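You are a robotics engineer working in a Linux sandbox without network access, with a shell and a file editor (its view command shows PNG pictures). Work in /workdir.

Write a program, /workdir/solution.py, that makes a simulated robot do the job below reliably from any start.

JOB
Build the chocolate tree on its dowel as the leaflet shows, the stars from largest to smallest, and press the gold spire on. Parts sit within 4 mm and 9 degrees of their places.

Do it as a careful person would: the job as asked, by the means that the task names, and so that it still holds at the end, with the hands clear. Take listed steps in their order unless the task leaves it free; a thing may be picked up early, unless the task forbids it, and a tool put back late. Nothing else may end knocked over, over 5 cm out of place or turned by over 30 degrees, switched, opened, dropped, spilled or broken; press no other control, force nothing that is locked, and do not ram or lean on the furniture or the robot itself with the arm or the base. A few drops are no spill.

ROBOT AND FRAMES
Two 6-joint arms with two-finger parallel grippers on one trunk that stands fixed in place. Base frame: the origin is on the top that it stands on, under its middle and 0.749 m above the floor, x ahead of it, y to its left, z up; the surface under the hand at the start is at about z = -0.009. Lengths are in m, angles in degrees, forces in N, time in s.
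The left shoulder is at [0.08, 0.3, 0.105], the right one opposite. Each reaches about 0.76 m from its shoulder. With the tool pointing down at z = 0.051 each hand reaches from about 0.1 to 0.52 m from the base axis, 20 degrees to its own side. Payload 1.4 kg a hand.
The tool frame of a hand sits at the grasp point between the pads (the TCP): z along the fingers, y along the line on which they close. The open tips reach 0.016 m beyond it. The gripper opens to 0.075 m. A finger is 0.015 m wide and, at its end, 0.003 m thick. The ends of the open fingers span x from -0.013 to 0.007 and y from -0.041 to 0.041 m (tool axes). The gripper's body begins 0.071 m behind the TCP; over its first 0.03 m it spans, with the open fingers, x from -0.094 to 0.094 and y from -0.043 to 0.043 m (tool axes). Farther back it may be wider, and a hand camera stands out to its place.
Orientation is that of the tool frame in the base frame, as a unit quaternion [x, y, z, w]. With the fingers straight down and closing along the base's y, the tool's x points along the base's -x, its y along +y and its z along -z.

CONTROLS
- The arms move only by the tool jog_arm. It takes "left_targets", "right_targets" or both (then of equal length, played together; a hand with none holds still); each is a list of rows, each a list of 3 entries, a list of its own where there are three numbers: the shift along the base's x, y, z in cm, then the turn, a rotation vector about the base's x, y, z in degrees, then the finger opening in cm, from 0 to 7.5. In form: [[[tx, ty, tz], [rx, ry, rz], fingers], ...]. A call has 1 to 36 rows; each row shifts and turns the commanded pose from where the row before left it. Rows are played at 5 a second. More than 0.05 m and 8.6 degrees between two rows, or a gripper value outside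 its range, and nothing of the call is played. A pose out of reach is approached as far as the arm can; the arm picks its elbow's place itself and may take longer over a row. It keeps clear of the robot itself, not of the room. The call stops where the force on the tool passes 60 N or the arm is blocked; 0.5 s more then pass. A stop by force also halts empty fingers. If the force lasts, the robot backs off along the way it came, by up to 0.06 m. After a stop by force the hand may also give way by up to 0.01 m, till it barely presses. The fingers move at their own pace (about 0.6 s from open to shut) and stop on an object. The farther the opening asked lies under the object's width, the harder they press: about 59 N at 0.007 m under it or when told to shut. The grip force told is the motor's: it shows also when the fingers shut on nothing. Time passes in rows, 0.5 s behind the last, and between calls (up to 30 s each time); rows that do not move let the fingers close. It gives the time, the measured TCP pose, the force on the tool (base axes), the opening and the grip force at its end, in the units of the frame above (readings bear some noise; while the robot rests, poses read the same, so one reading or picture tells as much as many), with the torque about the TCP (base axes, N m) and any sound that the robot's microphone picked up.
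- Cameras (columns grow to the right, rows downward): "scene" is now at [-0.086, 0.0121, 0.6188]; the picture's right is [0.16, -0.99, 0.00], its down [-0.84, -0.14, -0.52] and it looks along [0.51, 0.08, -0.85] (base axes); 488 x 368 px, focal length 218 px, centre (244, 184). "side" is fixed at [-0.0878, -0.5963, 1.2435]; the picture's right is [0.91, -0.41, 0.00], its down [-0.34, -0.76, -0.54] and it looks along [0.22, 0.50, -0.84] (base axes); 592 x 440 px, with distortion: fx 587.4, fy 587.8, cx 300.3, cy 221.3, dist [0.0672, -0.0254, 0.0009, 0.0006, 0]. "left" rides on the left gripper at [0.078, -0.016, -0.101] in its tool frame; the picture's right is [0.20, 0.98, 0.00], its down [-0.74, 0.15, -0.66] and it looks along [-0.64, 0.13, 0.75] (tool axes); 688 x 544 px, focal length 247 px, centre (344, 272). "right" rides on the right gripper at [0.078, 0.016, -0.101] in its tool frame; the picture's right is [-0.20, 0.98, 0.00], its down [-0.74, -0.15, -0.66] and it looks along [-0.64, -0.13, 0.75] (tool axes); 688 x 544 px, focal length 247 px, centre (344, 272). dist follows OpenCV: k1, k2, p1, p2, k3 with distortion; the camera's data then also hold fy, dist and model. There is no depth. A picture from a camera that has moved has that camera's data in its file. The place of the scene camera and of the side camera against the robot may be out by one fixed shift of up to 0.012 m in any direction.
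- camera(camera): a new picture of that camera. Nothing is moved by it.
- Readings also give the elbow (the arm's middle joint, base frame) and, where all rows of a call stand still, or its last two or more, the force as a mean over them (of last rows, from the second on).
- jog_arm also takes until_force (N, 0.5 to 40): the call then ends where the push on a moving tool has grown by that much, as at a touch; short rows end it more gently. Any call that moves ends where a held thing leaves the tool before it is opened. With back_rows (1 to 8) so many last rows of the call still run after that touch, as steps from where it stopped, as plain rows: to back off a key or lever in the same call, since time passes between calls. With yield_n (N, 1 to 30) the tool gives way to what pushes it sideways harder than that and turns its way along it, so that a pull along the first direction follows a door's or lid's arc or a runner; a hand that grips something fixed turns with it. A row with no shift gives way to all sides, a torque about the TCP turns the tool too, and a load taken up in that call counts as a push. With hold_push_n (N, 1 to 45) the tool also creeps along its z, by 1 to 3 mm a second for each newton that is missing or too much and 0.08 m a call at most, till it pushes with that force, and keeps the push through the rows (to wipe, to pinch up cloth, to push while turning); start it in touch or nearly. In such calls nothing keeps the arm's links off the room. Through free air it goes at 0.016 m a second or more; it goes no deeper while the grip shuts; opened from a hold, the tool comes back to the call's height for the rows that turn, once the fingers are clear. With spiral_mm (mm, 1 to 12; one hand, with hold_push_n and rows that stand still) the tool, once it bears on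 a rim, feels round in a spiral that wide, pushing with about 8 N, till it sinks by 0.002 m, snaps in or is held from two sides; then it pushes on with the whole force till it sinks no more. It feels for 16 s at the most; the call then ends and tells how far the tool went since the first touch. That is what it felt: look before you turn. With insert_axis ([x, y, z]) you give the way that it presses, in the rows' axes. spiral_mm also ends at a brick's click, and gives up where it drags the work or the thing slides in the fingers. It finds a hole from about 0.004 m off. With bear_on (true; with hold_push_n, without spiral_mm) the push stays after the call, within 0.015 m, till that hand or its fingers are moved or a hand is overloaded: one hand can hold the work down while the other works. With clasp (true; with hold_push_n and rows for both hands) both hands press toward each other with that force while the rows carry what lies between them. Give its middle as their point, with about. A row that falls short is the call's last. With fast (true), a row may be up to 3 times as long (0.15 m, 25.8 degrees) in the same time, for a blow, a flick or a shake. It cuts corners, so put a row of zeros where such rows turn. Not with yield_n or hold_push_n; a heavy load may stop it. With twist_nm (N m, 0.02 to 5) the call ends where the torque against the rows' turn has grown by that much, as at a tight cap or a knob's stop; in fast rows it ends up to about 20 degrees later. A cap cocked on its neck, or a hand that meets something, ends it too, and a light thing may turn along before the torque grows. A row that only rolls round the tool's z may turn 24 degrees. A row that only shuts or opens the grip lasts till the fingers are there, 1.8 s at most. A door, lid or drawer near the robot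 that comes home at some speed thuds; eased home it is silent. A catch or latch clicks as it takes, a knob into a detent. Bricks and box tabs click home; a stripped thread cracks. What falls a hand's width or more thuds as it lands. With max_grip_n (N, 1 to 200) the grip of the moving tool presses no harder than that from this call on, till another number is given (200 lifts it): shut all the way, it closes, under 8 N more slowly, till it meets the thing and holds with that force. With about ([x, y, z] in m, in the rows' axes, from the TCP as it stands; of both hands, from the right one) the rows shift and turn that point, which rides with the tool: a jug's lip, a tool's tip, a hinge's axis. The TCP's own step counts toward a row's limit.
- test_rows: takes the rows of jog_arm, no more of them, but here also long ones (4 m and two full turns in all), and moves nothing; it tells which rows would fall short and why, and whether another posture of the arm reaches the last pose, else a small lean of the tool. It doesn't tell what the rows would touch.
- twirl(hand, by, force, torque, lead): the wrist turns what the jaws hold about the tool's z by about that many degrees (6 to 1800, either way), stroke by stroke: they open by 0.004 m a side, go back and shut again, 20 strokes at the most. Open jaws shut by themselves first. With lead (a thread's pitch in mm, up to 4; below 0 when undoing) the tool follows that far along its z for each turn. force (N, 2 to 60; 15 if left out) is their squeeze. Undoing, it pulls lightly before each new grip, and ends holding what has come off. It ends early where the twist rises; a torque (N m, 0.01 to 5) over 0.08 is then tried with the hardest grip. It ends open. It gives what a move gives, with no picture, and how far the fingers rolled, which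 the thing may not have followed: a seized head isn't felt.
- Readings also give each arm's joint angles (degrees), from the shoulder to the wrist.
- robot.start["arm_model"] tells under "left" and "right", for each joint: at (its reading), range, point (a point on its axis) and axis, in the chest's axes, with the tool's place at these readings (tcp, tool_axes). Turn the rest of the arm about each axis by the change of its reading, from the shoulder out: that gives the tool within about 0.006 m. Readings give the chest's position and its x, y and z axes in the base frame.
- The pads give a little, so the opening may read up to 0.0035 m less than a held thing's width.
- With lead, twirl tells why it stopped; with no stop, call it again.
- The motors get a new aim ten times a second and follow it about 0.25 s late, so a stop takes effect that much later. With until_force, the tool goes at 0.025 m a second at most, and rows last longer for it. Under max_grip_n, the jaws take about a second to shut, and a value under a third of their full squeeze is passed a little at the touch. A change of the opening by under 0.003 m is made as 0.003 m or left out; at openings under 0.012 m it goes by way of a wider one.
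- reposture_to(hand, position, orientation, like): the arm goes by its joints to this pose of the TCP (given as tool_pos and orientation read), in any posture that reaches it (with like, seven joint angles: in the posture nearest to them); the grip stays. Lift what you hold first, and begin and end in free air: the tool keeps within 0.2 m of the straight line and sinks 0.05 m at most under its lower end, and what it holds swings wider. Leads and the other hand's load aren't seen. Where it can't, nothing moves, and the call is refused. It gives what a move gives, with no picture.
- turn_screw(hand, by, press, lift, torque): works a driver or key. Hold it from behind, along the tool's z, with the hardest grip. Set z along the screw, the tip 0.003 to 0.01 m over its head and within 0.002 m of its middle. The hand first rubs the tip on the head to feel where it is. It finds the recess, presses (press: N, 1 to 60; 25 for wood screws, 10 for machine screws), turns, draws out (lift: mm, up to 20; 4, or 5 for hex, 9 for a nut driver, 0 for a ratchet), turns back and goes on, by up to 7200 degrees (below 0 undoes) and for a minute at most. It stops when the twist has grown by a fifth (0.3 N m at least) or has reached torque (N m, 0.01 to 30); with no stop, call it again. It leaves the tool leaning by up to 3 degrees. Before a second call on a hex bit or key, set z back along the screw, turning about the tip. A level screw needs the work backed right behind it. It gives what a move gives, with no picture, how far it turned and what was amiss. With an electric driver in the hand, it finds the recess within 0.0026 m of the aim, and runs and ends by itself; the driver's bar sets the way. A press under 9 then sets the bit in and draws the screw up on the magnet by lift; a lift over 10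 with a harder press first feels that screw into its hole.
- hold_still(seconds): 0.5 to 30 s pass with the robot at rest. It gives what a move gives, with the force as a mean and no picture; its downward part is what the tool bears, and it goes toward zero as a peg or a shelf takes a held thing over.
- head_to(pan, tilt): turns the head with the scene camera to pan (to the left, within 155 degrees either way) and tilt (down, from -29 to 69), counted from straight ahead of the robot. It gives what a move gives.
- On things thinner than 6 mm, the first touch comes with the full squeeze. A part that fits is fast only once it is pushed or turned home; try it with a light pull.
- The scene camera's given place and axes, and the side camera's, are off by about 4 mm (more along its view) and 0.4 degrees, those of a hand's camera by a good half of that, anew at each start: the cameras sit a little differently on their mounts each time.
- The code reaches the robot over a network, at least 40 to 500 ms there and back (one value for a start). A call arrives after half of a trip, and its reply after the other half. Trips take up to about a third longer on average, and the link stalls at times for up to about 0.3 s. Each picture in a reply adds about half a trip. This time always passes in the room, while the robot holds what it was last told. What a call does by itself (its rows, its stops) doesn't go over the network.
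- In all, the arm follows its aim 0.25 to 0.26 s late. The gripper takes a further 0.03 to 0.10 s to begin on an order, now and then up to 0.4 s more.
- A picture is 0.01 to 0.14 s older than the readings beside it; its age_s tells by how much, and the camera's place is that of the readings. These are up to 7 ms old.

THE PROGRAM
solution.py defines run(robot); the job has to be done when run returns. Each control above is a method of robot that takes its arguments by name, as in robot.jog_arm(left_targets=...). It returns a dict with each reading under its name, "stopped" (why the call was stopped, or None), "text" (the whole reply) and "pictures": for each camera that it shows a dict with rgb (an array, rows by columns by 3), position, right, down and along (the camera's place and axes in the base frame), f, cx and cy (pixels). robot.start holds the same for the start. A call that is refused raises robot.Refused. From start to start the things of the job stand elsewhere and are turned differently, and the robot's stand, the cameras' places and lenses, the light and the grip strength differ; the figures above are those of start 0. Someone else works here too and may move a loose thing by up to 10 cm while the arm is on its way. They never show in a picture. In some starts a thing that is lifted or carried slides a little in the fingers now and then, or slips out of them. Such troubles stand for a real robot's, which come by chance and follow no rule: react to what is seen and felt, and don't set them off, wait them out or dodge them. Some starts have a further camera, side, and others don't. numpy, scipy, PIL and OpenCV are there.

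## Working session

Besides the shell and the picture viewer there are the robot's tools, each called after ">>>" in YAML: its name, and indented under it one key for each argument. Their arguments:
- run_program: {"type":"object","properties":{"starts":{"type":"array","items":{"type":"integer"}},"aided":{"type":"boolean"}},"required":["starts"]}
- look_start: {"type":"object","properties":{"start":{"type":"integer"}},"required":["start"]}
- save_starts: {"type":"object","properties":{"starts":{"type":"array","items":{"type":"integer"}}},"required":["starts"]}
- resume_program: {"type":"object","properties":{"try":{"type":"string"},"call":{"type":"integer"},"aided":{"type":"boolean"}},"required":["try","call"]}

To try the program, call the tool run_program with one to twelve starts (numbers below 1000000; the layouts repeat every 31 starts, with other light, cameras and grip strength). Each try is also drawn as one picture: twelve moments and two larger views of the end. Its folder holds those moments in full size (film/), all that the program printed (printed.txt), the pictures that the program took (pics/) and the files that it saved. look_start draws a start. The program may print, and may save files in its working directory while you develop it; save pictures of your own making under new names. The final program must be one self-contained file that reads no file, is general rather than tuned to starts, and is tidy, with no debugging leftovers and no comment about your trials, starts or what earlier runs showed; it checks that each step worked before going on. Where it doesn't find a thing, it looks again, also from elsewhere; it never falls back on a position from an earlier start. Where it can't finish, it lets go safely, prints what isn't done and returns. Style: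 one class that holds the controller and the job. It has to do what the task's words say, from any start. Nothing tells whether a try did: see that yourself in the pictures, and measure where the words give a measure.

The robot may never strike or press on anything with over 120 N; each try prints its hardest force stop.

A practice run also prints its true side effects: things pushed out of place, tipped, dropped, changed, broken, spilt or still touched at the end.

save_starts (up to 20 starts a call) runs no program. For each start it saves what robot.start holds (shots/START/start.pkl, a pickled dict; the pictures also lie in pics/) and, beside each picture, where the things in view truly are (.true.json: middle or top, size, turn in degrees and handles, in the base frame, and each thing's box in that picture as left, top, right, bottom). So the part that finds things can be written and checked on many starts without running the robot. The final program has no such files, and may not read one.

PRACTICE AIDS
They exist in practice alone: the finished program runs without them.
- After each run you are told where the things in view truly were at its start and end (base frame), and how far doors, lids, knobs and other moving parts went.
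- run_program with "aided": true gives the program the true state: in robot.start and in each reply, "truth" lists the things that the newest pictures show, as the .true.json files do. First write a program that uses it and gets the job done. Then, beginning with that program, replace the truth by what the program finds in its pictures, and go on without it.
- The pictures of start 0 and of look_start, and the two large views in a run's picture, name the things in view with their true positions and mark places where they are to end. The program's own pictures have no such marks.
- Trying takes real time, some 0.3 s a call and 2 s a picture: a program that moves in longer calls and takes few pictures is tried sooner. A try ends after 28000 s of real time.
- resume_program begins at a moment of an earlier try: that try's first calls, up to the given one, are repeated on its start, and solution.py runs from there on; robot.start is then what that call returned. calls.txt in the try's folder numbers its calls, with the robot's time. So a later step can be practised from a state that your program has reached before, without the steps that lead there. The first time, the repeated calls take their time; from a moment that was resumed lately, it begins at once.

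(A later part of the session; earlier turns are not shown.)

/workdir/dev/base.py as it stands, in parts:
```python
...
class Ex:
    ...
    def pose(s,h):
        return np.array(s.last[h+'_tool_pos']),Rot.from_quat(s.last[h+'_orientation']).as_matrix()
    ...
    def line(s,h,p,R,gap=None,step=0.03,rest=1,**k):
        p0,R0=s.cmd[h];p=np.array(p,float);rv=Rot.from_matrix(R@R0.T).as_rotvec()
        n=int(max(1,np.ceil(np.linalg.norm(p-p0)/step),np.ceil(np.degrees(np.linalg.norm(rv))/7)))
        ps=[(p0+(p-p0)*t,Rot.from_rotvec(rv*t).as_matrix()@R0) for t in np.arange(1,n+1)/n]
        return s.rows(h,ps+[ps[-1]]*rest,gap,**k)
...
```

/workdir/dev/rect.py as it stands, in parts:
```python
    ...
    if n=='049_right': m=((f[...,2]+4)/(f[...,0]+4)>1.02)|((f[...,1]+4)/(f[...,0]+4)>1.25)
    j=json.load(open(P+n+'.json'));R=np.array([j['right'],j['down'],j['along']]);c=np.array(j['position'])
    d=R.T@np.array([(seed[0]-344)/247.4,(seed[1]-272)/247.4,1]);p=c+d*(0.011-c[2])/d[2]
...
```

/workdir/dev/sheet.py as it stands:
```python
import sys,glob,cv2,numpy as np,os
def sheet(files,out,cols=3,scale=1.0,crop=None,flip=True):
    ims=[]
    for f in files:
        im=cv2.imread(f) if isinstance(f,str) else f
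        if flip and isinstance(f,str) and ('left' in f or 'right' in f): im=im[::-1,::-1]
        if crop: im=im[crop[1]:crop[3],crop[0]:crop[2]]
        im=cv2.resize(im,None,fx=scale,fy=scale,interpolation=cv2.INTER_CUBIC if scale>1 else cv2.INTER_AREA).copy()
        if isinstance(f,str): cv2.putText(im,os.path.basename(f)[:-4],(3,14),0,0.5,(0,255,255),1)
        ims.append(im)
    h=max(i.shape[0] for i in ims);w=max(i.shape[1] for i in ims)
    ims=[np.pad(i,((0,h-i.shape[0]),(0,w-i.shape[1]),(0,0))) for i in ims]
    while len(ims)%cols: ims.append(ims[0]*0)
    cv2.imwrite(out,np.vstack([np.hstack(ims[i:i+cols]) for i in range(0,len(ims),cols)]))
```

View /workdir/v/a.png

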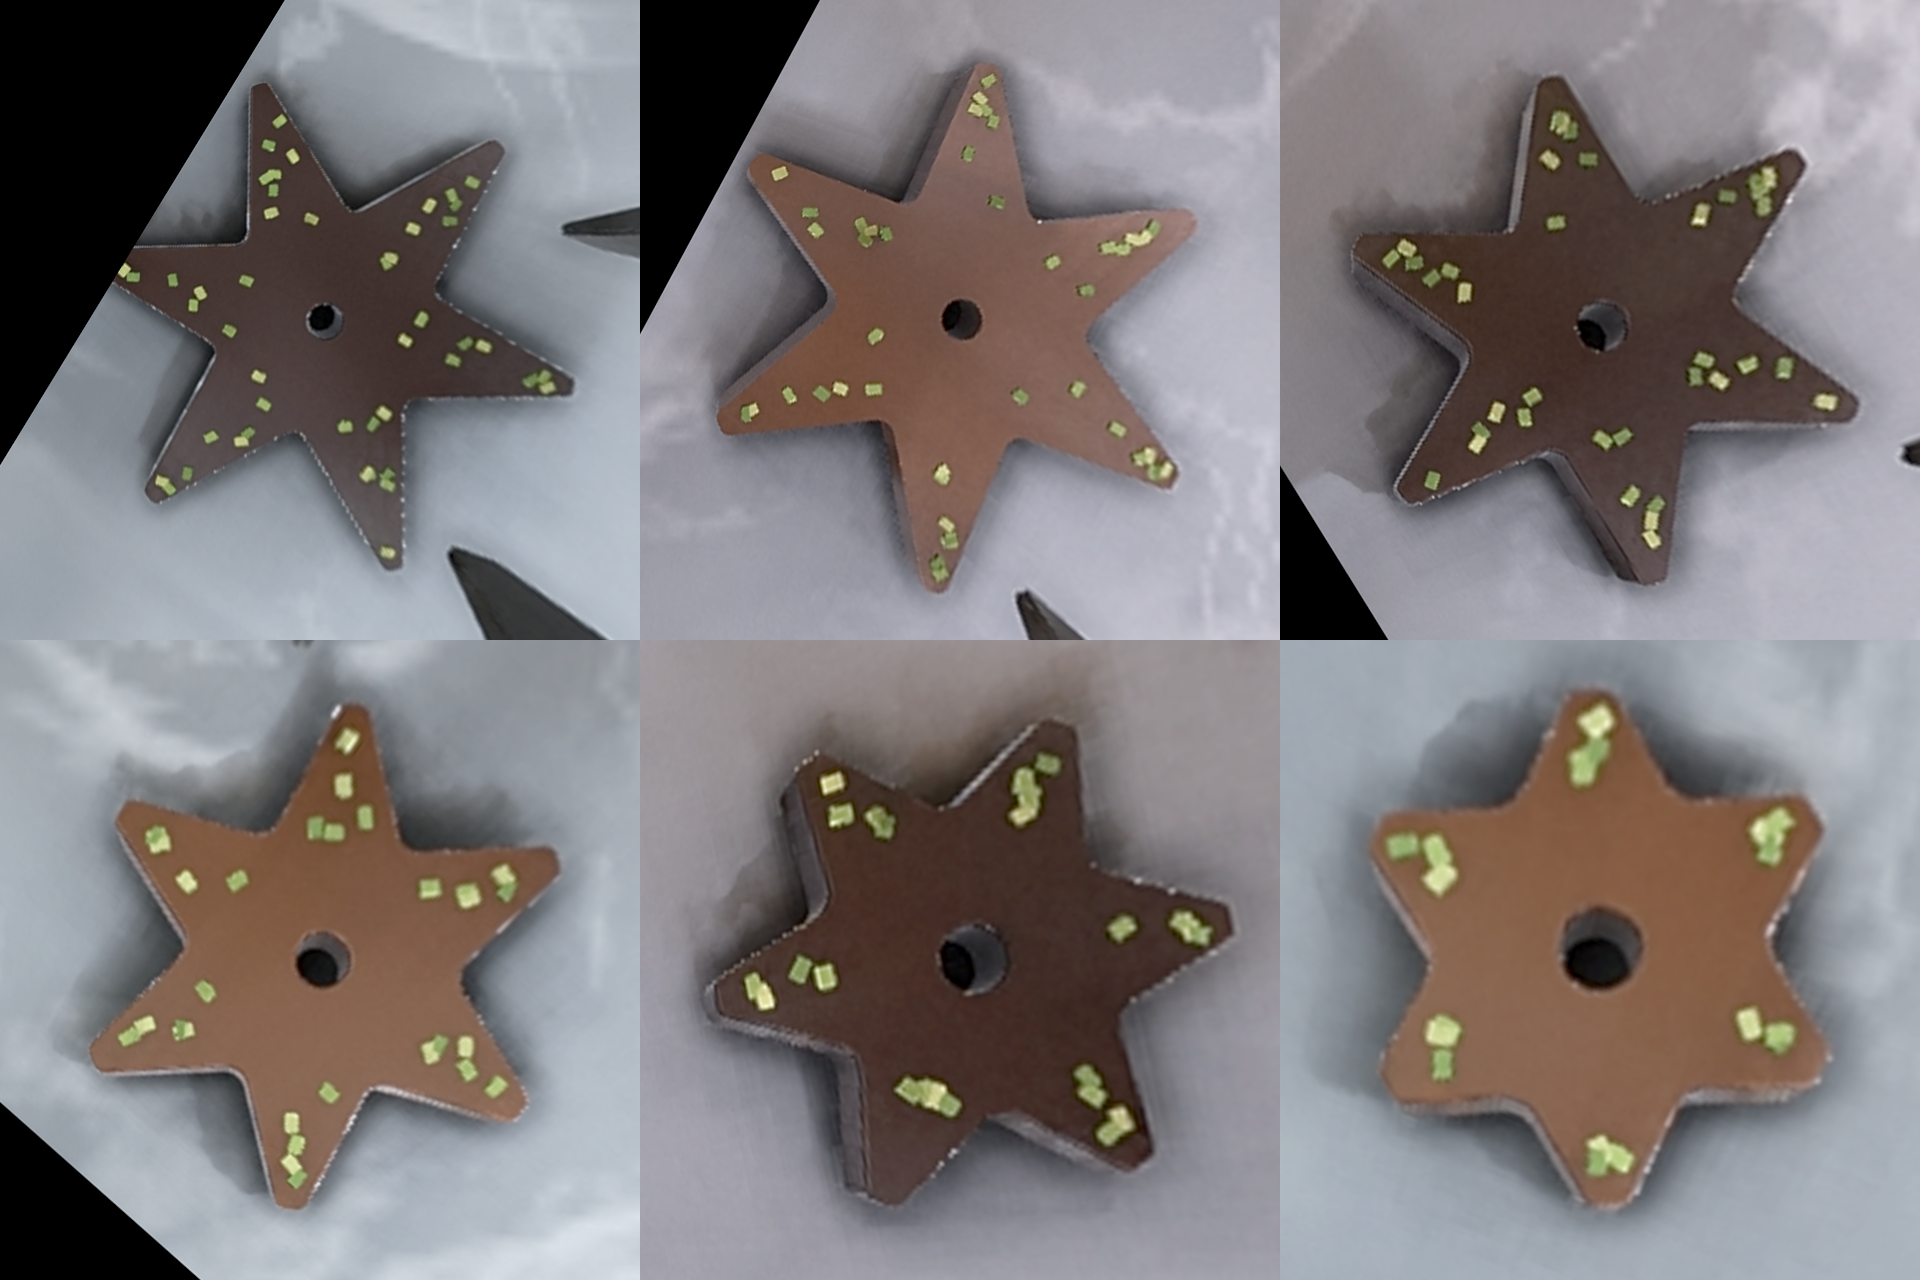

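```bash
cd /workdir; cat > dev/vis0.py <<'E'
import numpy as np,cv2
from scipy.spatial.transform import Rotation as Rot
def rot(v): return cv2.Rodrigues(np.asarray(v,float))[0]
def rz(deg): return rot([0,0,np.radians(deg)])
def T(R=np.eye(3),p=(0,0,0)):
    M=np.eye(4);M[:3,:3]=R;M[:3,3]=p;return M
def inv(M): return T(M[:3,:3].T,-M[:3,:3].T@M[:3,3])
def app(M,P): return P@M[:3,:3].T+M[:3,3]
class Prism:
    def __init__(s,poly,h,hole=0.0045,step=0.002,bevel=0.0):
        s.h=h;s.hole=hole;s.bevel=bevel
        poly=np.array(poly);s.poly=poly
        a=np.arctan2(poly[:,1],poly[:,0]);E=np.roll(poly,-1,0)-poly;L=np.linalg.norm(E,axis=1)
        s.en=np.c_[E[:,1],-E[:,0]]/L[:,None]
        P=[];D=[]
        for p,e,l in zip(poly,E,L):
            n=max(1,int(round(l/step)))
            for t in (np.arange(n)+.5)/n: P.append(p+e*t);D.append(e/l)
        s.P=np.array(P);s.D=np.array(D);s.N=np.c_[s.D[:,1],-s.D[:,0]]
        Q=np.vstack([p+e*t for p,e in zip(poly,E) for t in np.arange(8)/8]);a=np.arctan2(Q[:,1],Q[:,0]);o=a.argsort()
        s.a,s.r=a[o],np.hypot(*Q[o].T);s.R=s.r.max()
    def hidden(s,P,eye):
        d=eye-P;up=np.where(d[:,2]>1e-4,(s.h-P[:,2])/np.maximum(d[:,2],1e-4),1)
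        reach=np.minimum(up,2*s.R/np.hypot(d[:,0],d[:,1]))
        Q=P[:,None]+d[:,None]*(reach[:,None]*np.linspace(.1,1,10))[...,None]
        return (np.hypot(Q[...,0],Q[...,1])<np.interp(np.arctan2(Q[...,1],Q[...,0]),s.a,s.r,period=2*np.pi)-4e-4).any(1)
    def edges(s,eye):
        n=len(s.P);D=np.c_[s.D,np.zeros(n)]
        front=((eye[:2]-s.P)*s.N).sum(1)>0
        top=np.c_[s.P,np.full(n,s.h-s.bevel)];low=np.c_[s.P,np.zeros(n)][front];ok=~s.hidden(low,eye)
        f=((eye[:2]-s.poly)*s.en).sum(1)>0;V=s.poly[f!=np.roll(f,1)]
        k=max(2,int(s.h/0.002));V=np.array([[*v,z] for v in V for z in (np.arange(k)+.5)/k*s.h]).reshape(-1,3);V=V[~s.hidden(V,eye)] if len(V) else V
        P=[top,low[ok],V];Dd=[D,D[front][ok],np.tile([0,0,1.],(len(V),1))];K=[np.where(front,1,0),np.full(ok.sum(),2),np.full(len(V),3)]
        if s.hole:
            t=np.arange(16)/16*2*np.pi;P.append(np.c_[s.hole*np.cos(t),s.hole*np.sin(t),0*t+s.h]);Dd.append(np.c_[-np.sin(t),np.cos(t),0*t]);K.append(np.full(16,4))
        return np.vstack(P),np.vstack(Dd),np.concatenate(K)
def star(Rt,Ri,w=0.0023,step=0.002):
    return Prism([rz(60*k)[:2,:2]@p for k in range(6) for p in ([Rt,-w],[Rt,w],[Ri*.866,Ri*.5])],0.012,step=step)
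def disc(R,h,n=48,**k):
    t=np.arange(n)/n*2*np.pi;return Prism(np.c_[R*np.cos(t),R*np.sin(t)],h,**k)
class View:
    def __init__(s,pic):
        s.rgb=pic['rgb'];s.f=pic['f'];s.c=np.array([pic['cx']-.5,pic['cy']-.5])
        s.pose=T(Rot.from_matrix(np.c_[pic['right'],pic['down'],pic['along']]).as_matrix(),pic['position'])
        s.im=s.rgb.astype('f4');s.free=np.ones(s.rgb.shape[:2],bool);s.cache={}
    def px(s,P): return P[...,:2]/np.maximum(P[...,2:],1e-3)*s.f+s.c
    def blur(s,g):
        if g not in s.cache: s.cache[g]=cv2.GaussianBlur(s.im,(0,0),g)
        return s.cache[g]
    def ok(s,uv):
        h,w=s.free.shape;i=np.round(uv).astype(int);o=(i[...,0]>2)&(i[...,0]<w-3)&(i[...,1]>2)&(i[...,1]<h-3)
        return o&s.free[np.clip(i[...,1],0,h-1),np.clip(i[...,0],0,w-1)]
    def search(s,uv,n,reach,g=0.7):
        t=np.arange(-reach-1.5,reach+1.51,.5);tg=n[:,::-1]*[1,-1]
        pr=0
        for o in (-1,0,1):
            Q=(uv[:,None]+n[:,None]*t[:,None]+tg[:,None]*o).astype('f4')
            pr=pr+cv2.remap(s.blur(g),Q[...,0],Q[...,1],cv2.INTER_LINEAR,borderMode=cv2.BORDER_REPLICATE)/3
        G=np.linalg.norm(pr[:,2:]-pr[:,:-2],axis=2);t=t[1:-1]
        pk=(G[:,1:-1]>=G[:,2:])&(G[:,1:-1]>G[:,:-2]);sc=np.where(pk,np.sqrt(G[:,1:-1])*np.exp(-.5*(t[1:-1]/(reach*.8))**2),0)
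        j=sc.argmax(1)+1;i=np.arange(len(j));a,b,c=G[i,j-1],G[i,j],G[i,j+1]
        d=t[j]+.25*np.clip((a-c)/np.minimum(a-2*b+c,-1e-6),-2,2)
        return d,np.where(sc.max(1)>0,b,0)
def project(v,shape,M):
    P,D,K=shape.edges(inv(M)[:3,3]);P=app(M,P);D=D@M[:3,:3].T
    uv=v.px(P);t=v.px(P+D*1e-4)-uv;t/=np.linalg.norm(t,axis=1)[:,None]+1e-12
    ok=v.ok(uv)&(P[:,2]>0.02)
    return P[ok],uv[ok],(t[:,::-1]*[1,-1])[ok],K[ok]
def fit(v,items,C,pivot=None,reaches=(8,8,5,5,3,3,2,2,1.5,1.5),prior=None):
    """items: (shape, pose in world); C: world->camera; refines C"""
    acc=np.zeros(6)
    for reach in reaches:
        L=[project(v,s,C@M) for s,M in items];P,uv,n,K=[np.concatenate([l[i] for l in L]) for i in range(4)]
        if len(P)<10: return C,None
        d,g=v.search(uv,n,reach,0.7 if reach<4 else 1.2)
        c=P.mean(0) if pivot is None else pivot
        a=v.f/P[:,2:]*np.c_[n,-(n*P[:,:2]).sum(1)/P[:,2]];J=np.c_[a,np.cross(P-c,a)]
        x=np.zeros(6);w0=np.minimum(g/12,1)**2*np.where(K==2,.3,1)*np.where(K==1,.5,1)
        pr=np.diag(1/np.array(prior or [.02]*3+[.1]*3)**2)
        for sc in (reach*.6,reach*.4,reach*.3):
            r=d-J@x;w=w0/(1+(r/sc)**2)**2/0.5**2
            Hs=J.T@(J*w[:,None])+pr;x=np.linalg.solve(Hs,J.T@(w*d)-pr@acc)
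        acc+=x;R=rot(x[3:]);C=T(R,c-R@c+x[:3])@C
    r=d-J@x
    return C,dict(inl=((abs(r)<1)&(g>5)).mean(),rms=np.sqrt((w*r*r).sum()/w.sum()),cov=np.linalg.inv(Hs),uv=uv,n=n,r=r,K=K,w=w,P=P,g=g)
def draw(v,items,C,box=None,z=4):
    L=[project(v,s,C@M) for s,M in items];uv=np.concatenate([l[1] for l in L]);K=np.concatenate([l[3] for l in L])
    if box is None:
        c=(uv.min(0)+uv.max(0))/2;r=(uv.max(0)-uv.min(0)).max()/2+12;box=(c,r)
    c,r=box;z=250/r
    A=np.array([[-z,0,250+z*c[0]],[0,-z,250+z*c[1]]])
    im=cv2.warpAffine(((v.rgb[:,:,::-1]/255.)**.8*255).astype('u1'),A,(500,500),flags=cv2.INTER_CUBIC)
    for p,k in zip(uv@A[:,:2].T+A[:,2],K): cv2.circle(im,tuple(int(x) for x in np.round(p)),1,[(0,255,0),(0,255,255),(255,128,0),(255,0,255),(0,0,255)][k],-1)
    return im
def loadpic(fn):
    import json
    j=json.load(open(fn+'.json'));j['rgb']=cv2.imread(fn+'.png')[:,:,::-1].copy();return j
E
cat > dev/shape.py <<'E'
import sys;sys.path.insert(0,'dev')
from vis0 import *
from sheet import sheet
np.set_printoptions(precision=4,suppress=True,linewidth=200)
P='runs/006_start8/pics/'
out=[]
for ns,c,yaw,Rt,Ri in [(['049_right','052_right','047_right'],(0.4007,-0.434),-133,0.066,.030),(['085_left','087_left','082_left'],(0.3672,0.0397),-101,0.058,.028),(['093_left','095_left','091_left'],(0.258,0.3905),38,0.05,.026),(['030_right','032_right'],(0.1768,-0.0694),85,0.043,.0235),(['101_left','104_left'],(0.4532,0.2731),65,0.036,.021),(['038_right','041_right'],(0.0672,-0.1135),34,0.029,.0195)]:
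  for n in ns[:2]:
    v=View(loadpic(P+n));M=T(rz(yaw),(*c,-0.001));C=inv(v.pose)
    best=None
    for dy in (-4,0,4):
      for dx in (-.004,0,.004):
        for ddy in (-.004,0,.004):
          Ck,q=fit(v,[(star(Rt,Ri),M)],C@M@T(rz(dy),(dx,ddy,0))@inv(M))
          if best is None or q['inl']>best[1]['inl']: best=Ck,q
    C=best[0];res=[]
    for ri in Ri+np.arange(-6,7)*0.00025:
      for w in (0.0015,0.0018,0.002,0.0023,0.0026,0.003):
        Ck,q=fit(v,[(star(Rt,ri,w),M)],C,reaches=(2,2,2));res.append(((np.minimum(abs(q['r']),1)**2)[q['K']!=2].mean(),ri,w,Ck,q))
    _,ri,w,C,q=min(res,key=lambda x:x[0])
    k=q['K']==4;uv=q['uv'][k];sg=np.sign(((uv-uv.mean(0))*q['n'][k]).sum(1))
    E=v.pose@C
    print(n,Rt,'Ri %.5f w %.4f'%(ri,w),'inl %.2f rms %.2f'%(q['inl'],q['rms']),'hole',0.0045+np.median(q['r'][k]*sg)*q['P'][k,2].mean()/v.f,'rot err',np.degrees(Rot.from_matrix(E[:3,:3].T).as_rotvec()).round(1),'dpos',((inv(C)[:3,3]-v.pose[:3,3])*1e3).round(1),np.degrees(np.sqrt(np.diag(q['cov'])[3:])).round(2))
    out.append(draw(v,[(star(Rt,ri,w),M)],C))
sheet(out,'v/a.png',4)
E
time python3 dev/shape.py
```

```text
049_right 0.066 Ri 0.02850 w 0.0023 inl 0.87 rms 0.28 hole 0.004453462407932301 rot err [2.6 2.4 1.8] dpos [ 2.9 -5.9  7.5] [0.18 0.17 0.11]
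052_right 0.066 Ri 0.02850 w 0.0020 inl 0.81 rms 0.29 hole 0.004416961383105654 rot err [1.5 2.6 2.2] dpos [-0.6 -3.5  1.5] [0.07 0.06 0.05]
085_left 0.058 Ri 0.02700 w 0.0026 inl 0.92 rms 0.22 hole 0.004465625319517977 rot err [ 4.2 -1.3 -3.6] dpos [-1.1 -7.3 -1.1] [0.15 0.14 0.1 ]
087_left 0.058 Ri 0.02675 w 0.0023 inl 0.91 rms 0.20 hole 0.004411750183806214 rot err [ 4.6 -1.7 -2.2] dpos [-0.5 -5.7 -3.1] [0.08 0.06 0.06]
093_left 0.05 Ri 0.02475 w 0.0023 inl 0.89 rms 0.29 hole 0.0047525346638225404 rot err [ 2.3  2.2 -2.5] dpos [ 4.1 -1.7 -0.6] [0.21 0.17 0.13]
095_left 0.05 Ri 0.02450 w 0.0023 inl 0.84 rms 0.29 hole 0.0044910186483386365 rot err [ 2.8  2.6 -1.3] dpos [ 4.9 -2.5 -2.6] [0.11 0.09 0.09]
030_right 0.043 Ri 0.02300 w 0.0020 inl 0.94 rms 0.29 hole 0.004690765779051296 rot err [-2.6  1.5  1.9] dpos [3.9 4.6 4.6] [0.29 0.26 0.17]
032_right 0.043 Ri 0.02250 w 0.0023 inl 0.86 rms 0.26 hole 0.004645843092592648 rot err [-3.2  0.9  2.5] dpos [2.2 0.4 1.3] [0.11 0.1  0.09]
101_left 0.036 Ri 0.02075 w 0.0023 inl 0.90 rms 0.27 hole 0.004542536567553929 rot err [ 4.4  2.1 -3.1] dpos [ 2.8 -7.8 -0.3] [0.31 0.27 0.19]
104_left 0.036 Ri 0.02075 w 0.0023 inl 0.83 rms 0.26 hole 0.004766389985136725 rot err [ 4.3  1.2 -1.9] dpos [-0.8 -3.9 -2.1] [0.17 0.16 0.15]
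038_right 0.029 Ri 0.01900 w 0.0023 inl 0.96 rms 0.26 hole 0.004618572395695035 rot err [-4.  -1.1  1.4] dpos [-1.7  7.3  4.7] [0.42 0.42 0.27]
041_right 0.029 Ri 0.01875 w 0.0023 inl 0.91 rms 0.26 hole 0.004594626118713093 rot err [-3.8 -0.6  1.9] dpos [2.5 1.2 1.1] [0.21 0.2  0.18]
real	0m10.232s
user	0m10.052s
sys	0m0.177s
```

View /workdir/v/a.png

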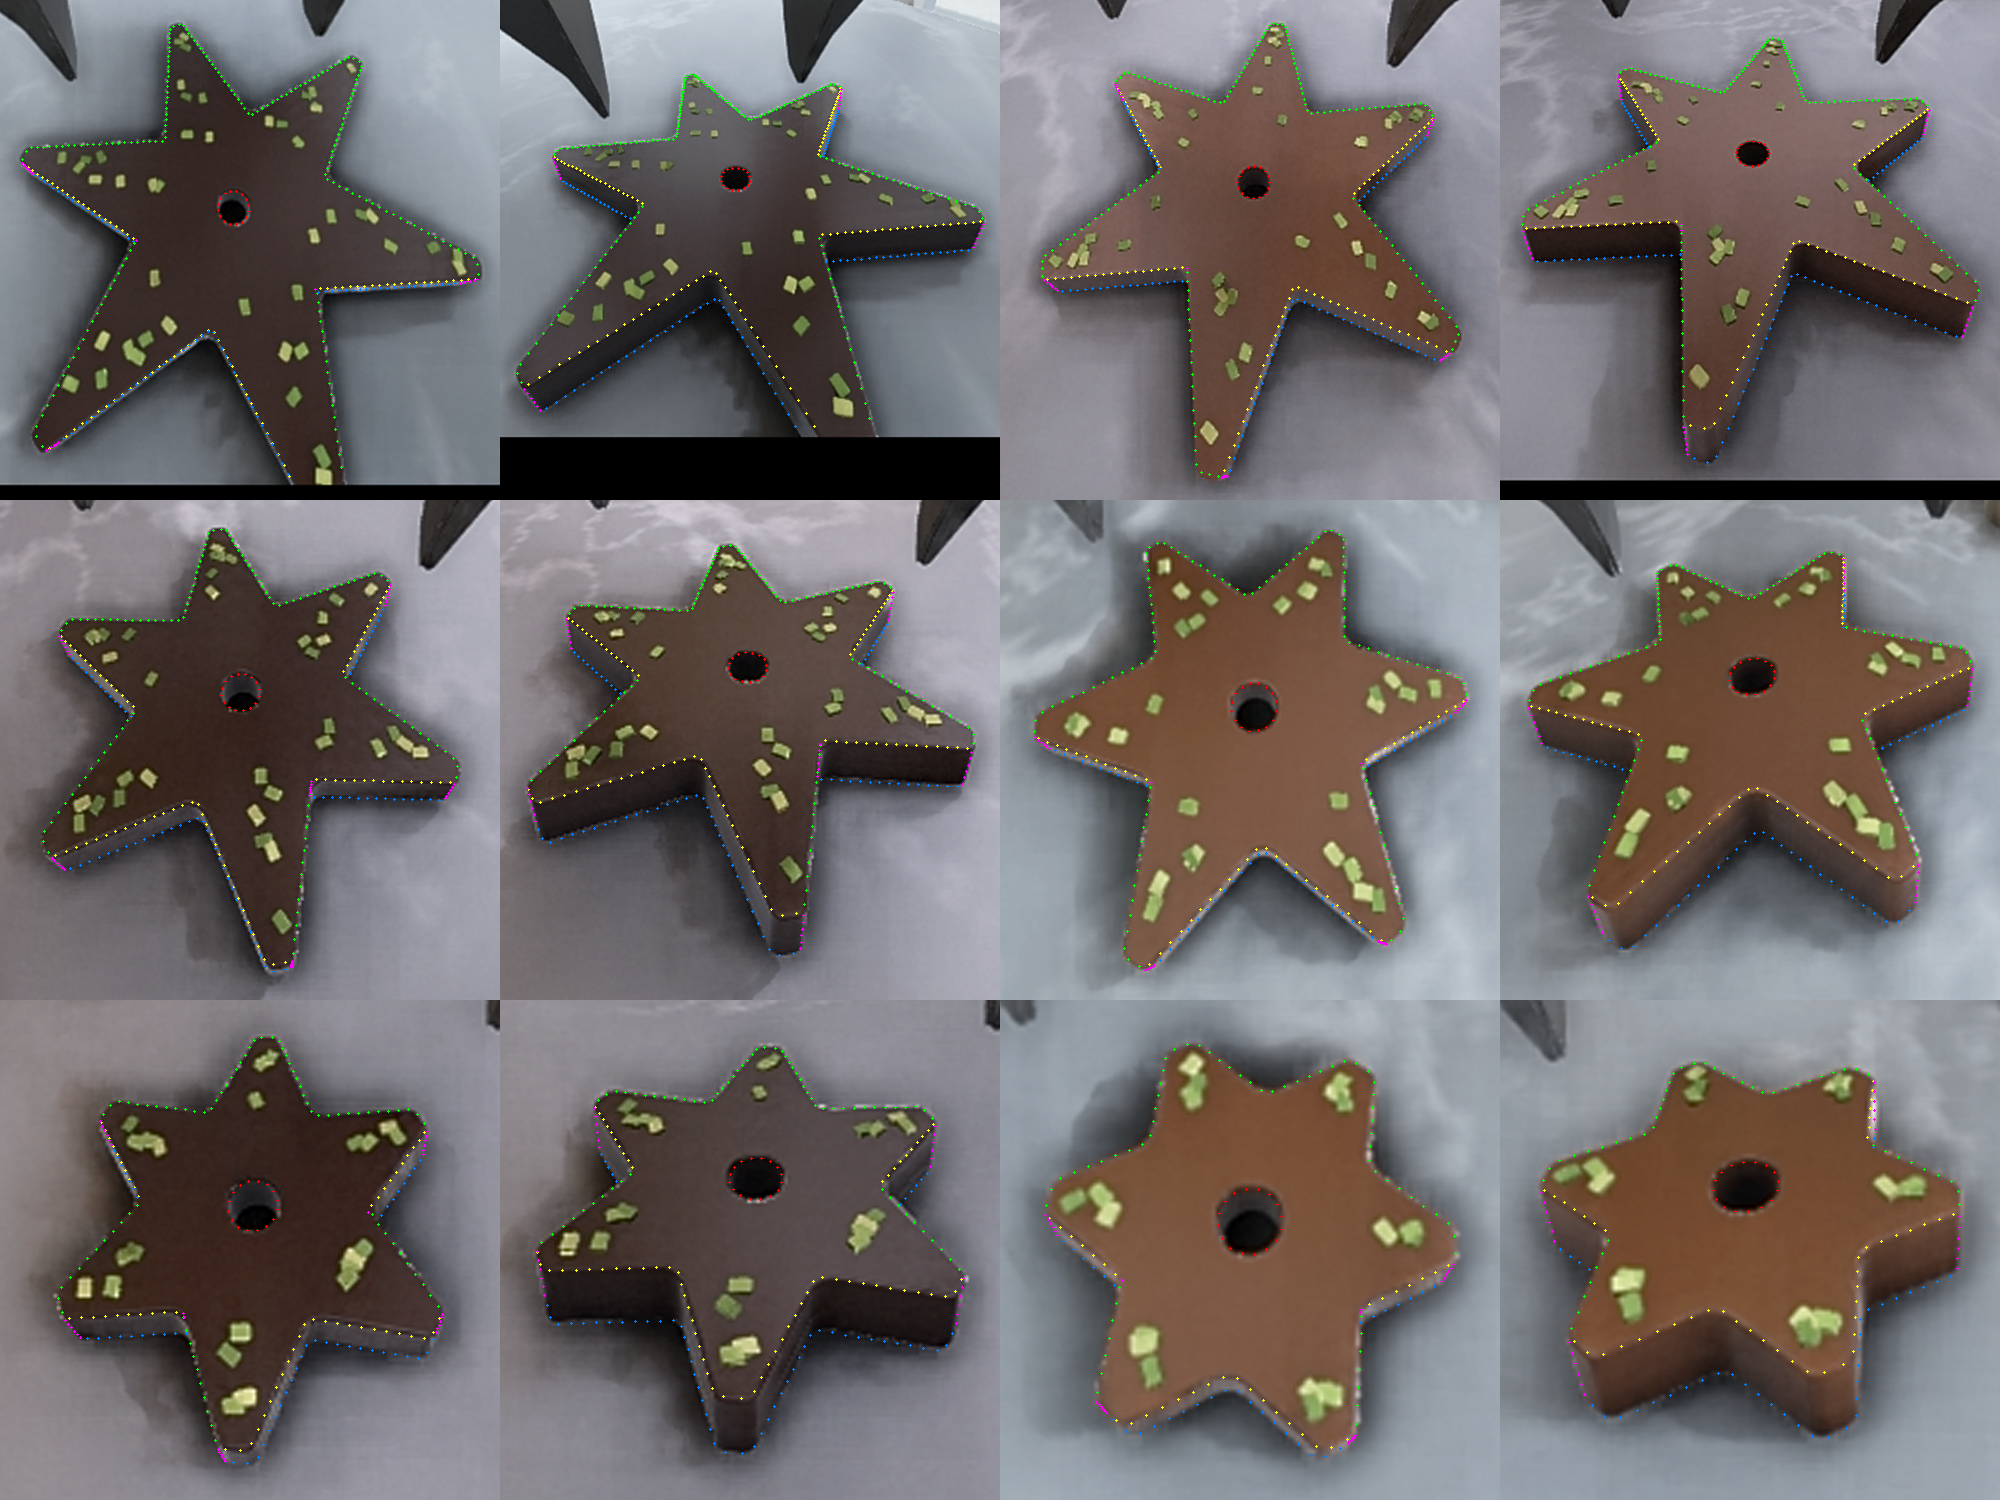

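```bash
cd /workdir; python3 -c "
import sys;sys.path.insert(0,'dev')
from sheet import *
P='runs/006_start8/pics/'
def c(n):
    im=cv2.imread(P+n+'.png')[::-1,::-1][0:330,100:620];im=np.clip((im/255.)**.6*290,0,255).astype(np.uint8)
    im=cv2.resize(im,None,fx=2,fy=2,interpolation=cv2.INTER_CUBIC)
    for x in range(100,620,50): cv2.putText(im,str(x),((x-100)*2,655),0,.4,(0,0,255));cv2.line(im,((x-100)*2,640),((x-100)*2,660),(0,0,255))
    for y in range(0,330,50): cv2.putText(im,str(y),(12,y*2),0,.4,(0,0,255));cv2.line(im,(0,y*2),(10,y*2),(0,0,255))
    return im
sheet([c('093_left'),c('062_right'),c('109_left'),c('114_left')],'v/a.png',2)"
```

```text
(no output)
```

View /workdir/v/a.png

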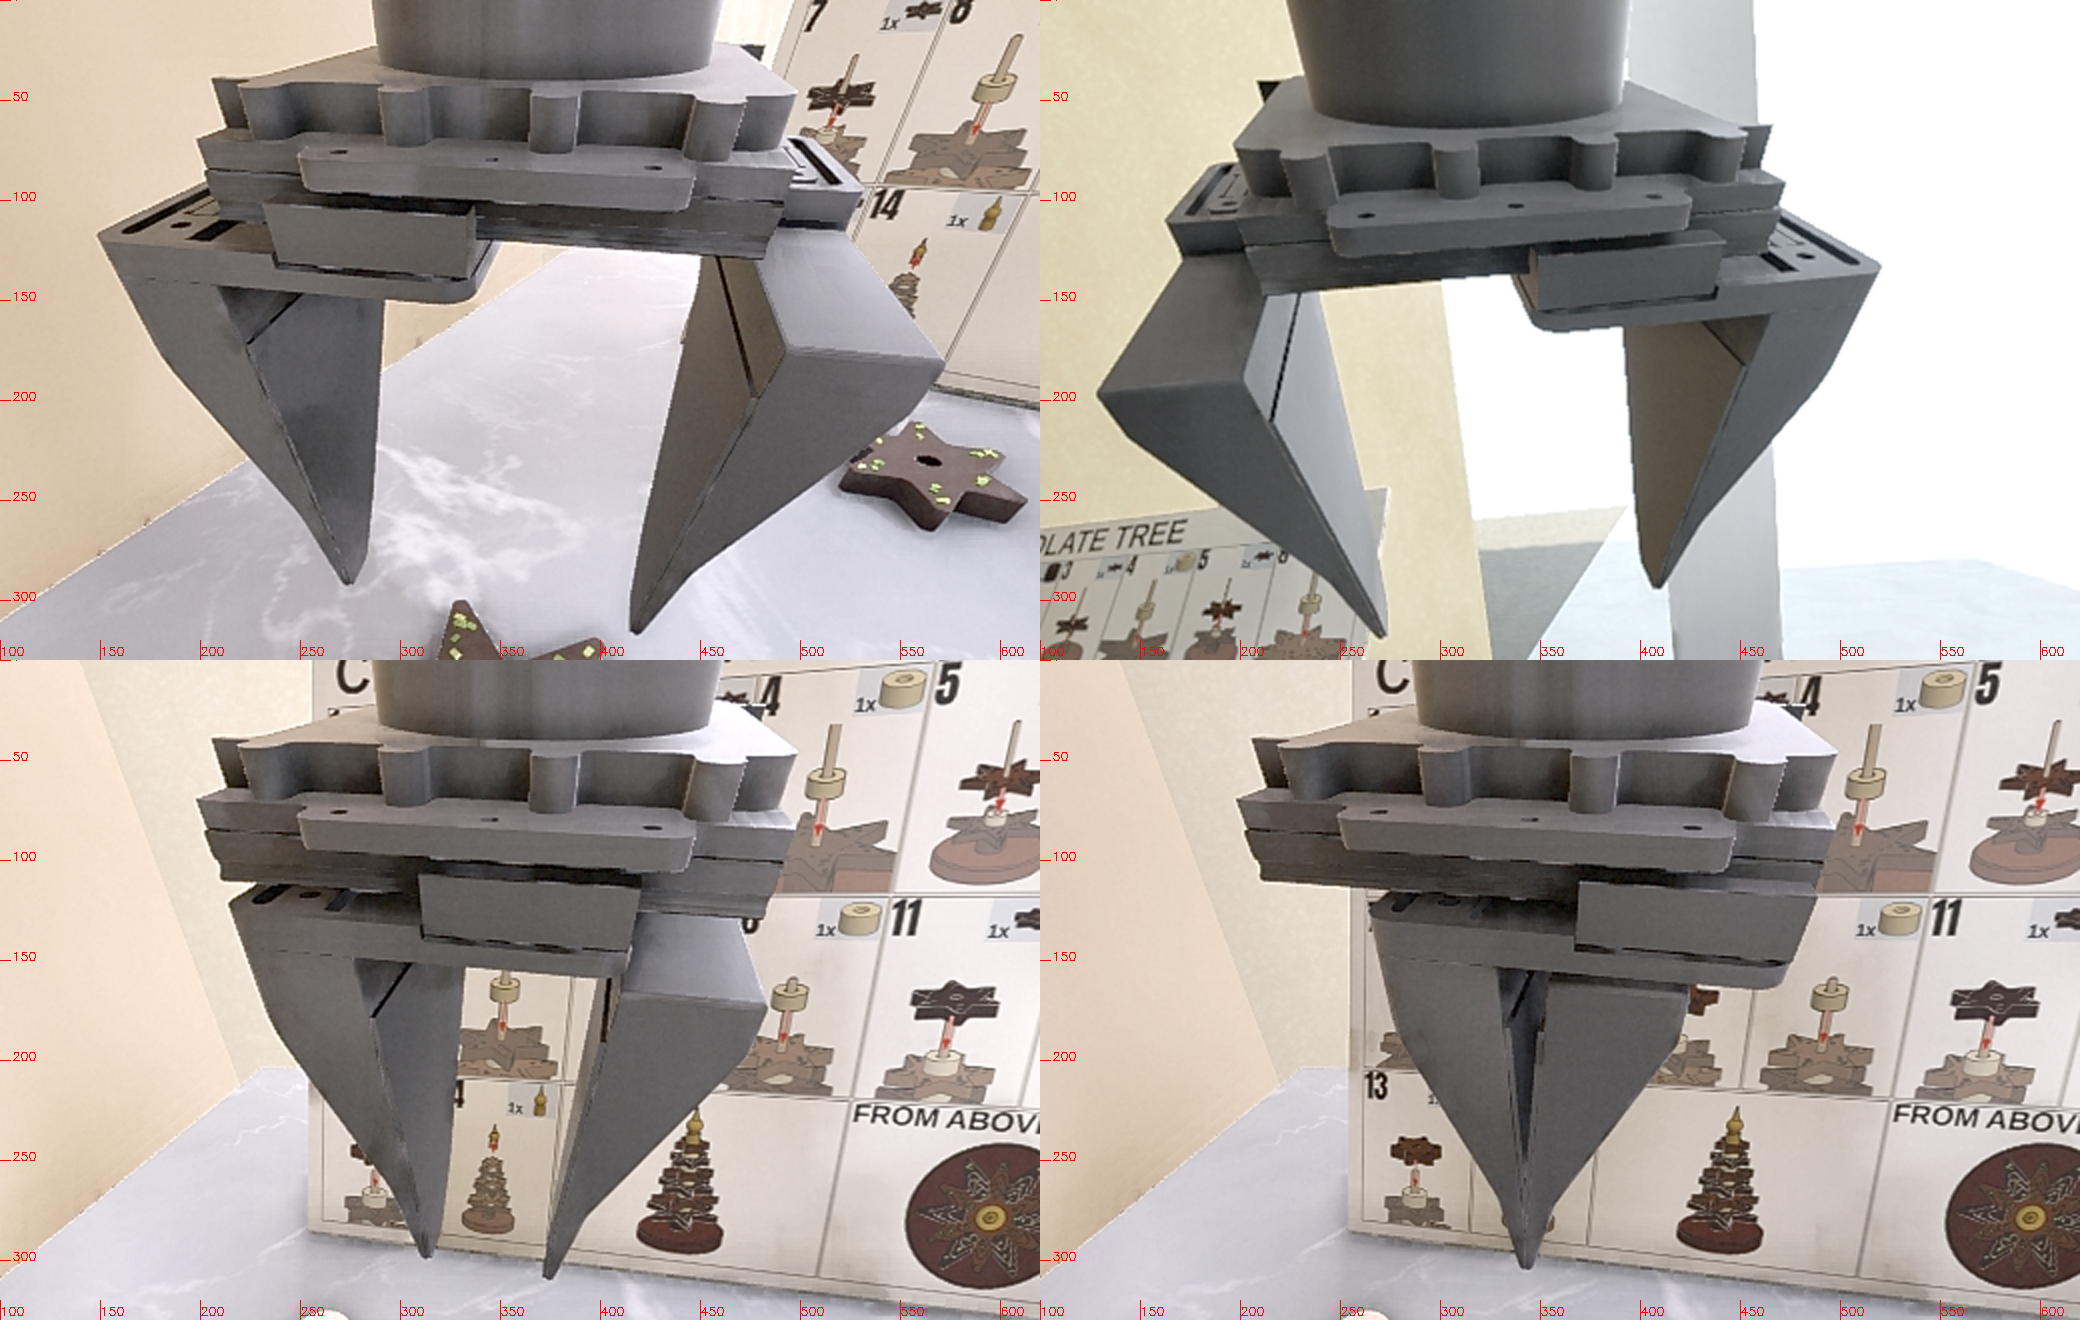

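```bash
cd /workdir; cat > dev/tri.py <<'E'
import sys;sys.path.insert(0,'dev')
from vis0 import *
import pickle
np.set_printoptions(precision=1,suppress=True,linewidth=200)
def mounts(st):
    d=pickle.load(open(f'shots/{st}/start.pkl','rb'));o={}
    for h in ('left','right'):
        o[h]=inv(T(Rot.from_quat(d[h+'_orientation']).as_matrix(),d[h+'_tool_pos']))@View(d['pictures'][h]).pose
    return o
Ms=[mounts(s) for s in range(31)]
M={h:T(Rot.from_matrix([m[h][:3,:3] for m in Ms]).mean().as_matrix(),np.mean([m[h][:3,3] for m in Ms],0)) for h in ('left','right')}
with np.printoptions(precision=5):
  for h in M: print(M[h],Rot.from_matrix(M[h][:3,:3]).as_rotvec())
def tri(obs):
    A=np.zeros((3,3));b=np.zeros(3)
    for h,(u,v),dy in obs:
        d=M[h][:3,:3]@[(687-u-343.5)/247.4,(543-v-271.5)/247.4,1];d/=np.linalg.norm(d);Q=np.eye(3)-np.outer(d,d);A+=Q;b+=Q@(M[h][:3,3]-[0,dy,0])
    return np.linalg.solve(A,b)*1e3
for n,s,a,b in [('A tip',1,(274,291.5),(314,298)),('A padtop',1,(223.5,172.5),(286,179)),('A base',1,(149,118),(214.5,122)),('A knee',1,(180,176),(237.5,180)),('B tip',-1,(418,316),(374.5,309)),('B outer',-1,(572.5,182.5),(484,174)),('B padtop',-1,(476.5,199),(401.5,191)),('B inner',-1,(492.5,173.5),(411,164))]:
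    print(n,tri([('left',a,s*0.0375),('left',b,s*0.015)]))
def onplane(h,uv,y):
    u,v=uv;d=M[h][:3,:3]@[(687-u-343.5)/247.4,(543-v-271.5)/247.4,1];c=M[h][:3,3];return (c+d*(y-c[1])/d[1])*1e3
for uv in [(274,291.5),(283.5,275),(288,240),(290,200),(292,150),(223.5,172.5),(252,146)]: print(uv,onplane('left',uv,0.0375))
for uv in [(272,317),(273,302),(268,285),(245,205),(229,146),(215,212),(201,188)]: print(uv,onplane('right',uv,0.0375))
for uv in [(409,293),(400,280),(396,230),(392,163),(454,184)]: print(uv,onplane('right',uv,-0.0375))
E
python3 dev/tri.py
```

```text
[[ 0.2024  -0.73849 -0.64317  0.07857]
 [ 0.9793   0.15217  0.13346 -0.01717]
 [-0.00069 -0.65687  0.754   -0.09987]
 [ 0.       0.       0.       1.     ]] [-0.60014 -0.48788  1.30443]
[[-0.2026  -0.73865 -0.64292  0.07906]
 [ 0.97926 -0.15264 -0.13322  0.01498]
 [ 0.00026 -0.65657  0.75426 -0.10091]
 [ 0.       0.       0.       1.     ]] [-0.5147  -0.63254  1.68949]
A tip [ 7.8 -1.4  8.4]
A padtop [  7.6   1.9 -58.4]
A base [  5.9  22.2 -73.4]
A knee [  7.6  20.1 -55.7]
B tip [ 5.7 -3.8 11.6]
B outer [  5.8 -27.3 -65.5]
B padtop [  5.9  -5.8 -57.7]
B inner [  5.4  -7.  -66. ]
(274, 291.5) [ 5.9 37.5 11.5]
(283.5, 275) [-7.9 37.5 13.3]
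(288, 240) [-23.   37.5  -1.5]
(290, 200) [-35.6  37.5 -20.6]
(292, 150) [-49.3  37.5 -42.6]
(223.5, 172.5) [  9.9  37.5 -59.8]
(252, 146) [-11.4  37.5 -59.7]
(272, 317) [ 7.4 37.5  9.9]
(273, 302) [-4.3 37.5 13.3]
(268, 285) [-7.  37.5  1.4]
(245, 205) [-17.2  37.5 -40.6]
(229, 146) [-24.1  37.5 -61.8]
(215, 212) [ 17.5  37.5 -61.2]
(201, 188) [ 19.2  37.5 -69.3]
(409, 293) [  6.4 -37.5  11.4]
(400, 280) [ -6.2 -37.5  15. ]
(396, 230) [-24.6 -37.5  -8.7]
(392, 163) [-45.  -37.5 -38.5]
(454, 184) [ 10.7 -37.5 -57.1]
```

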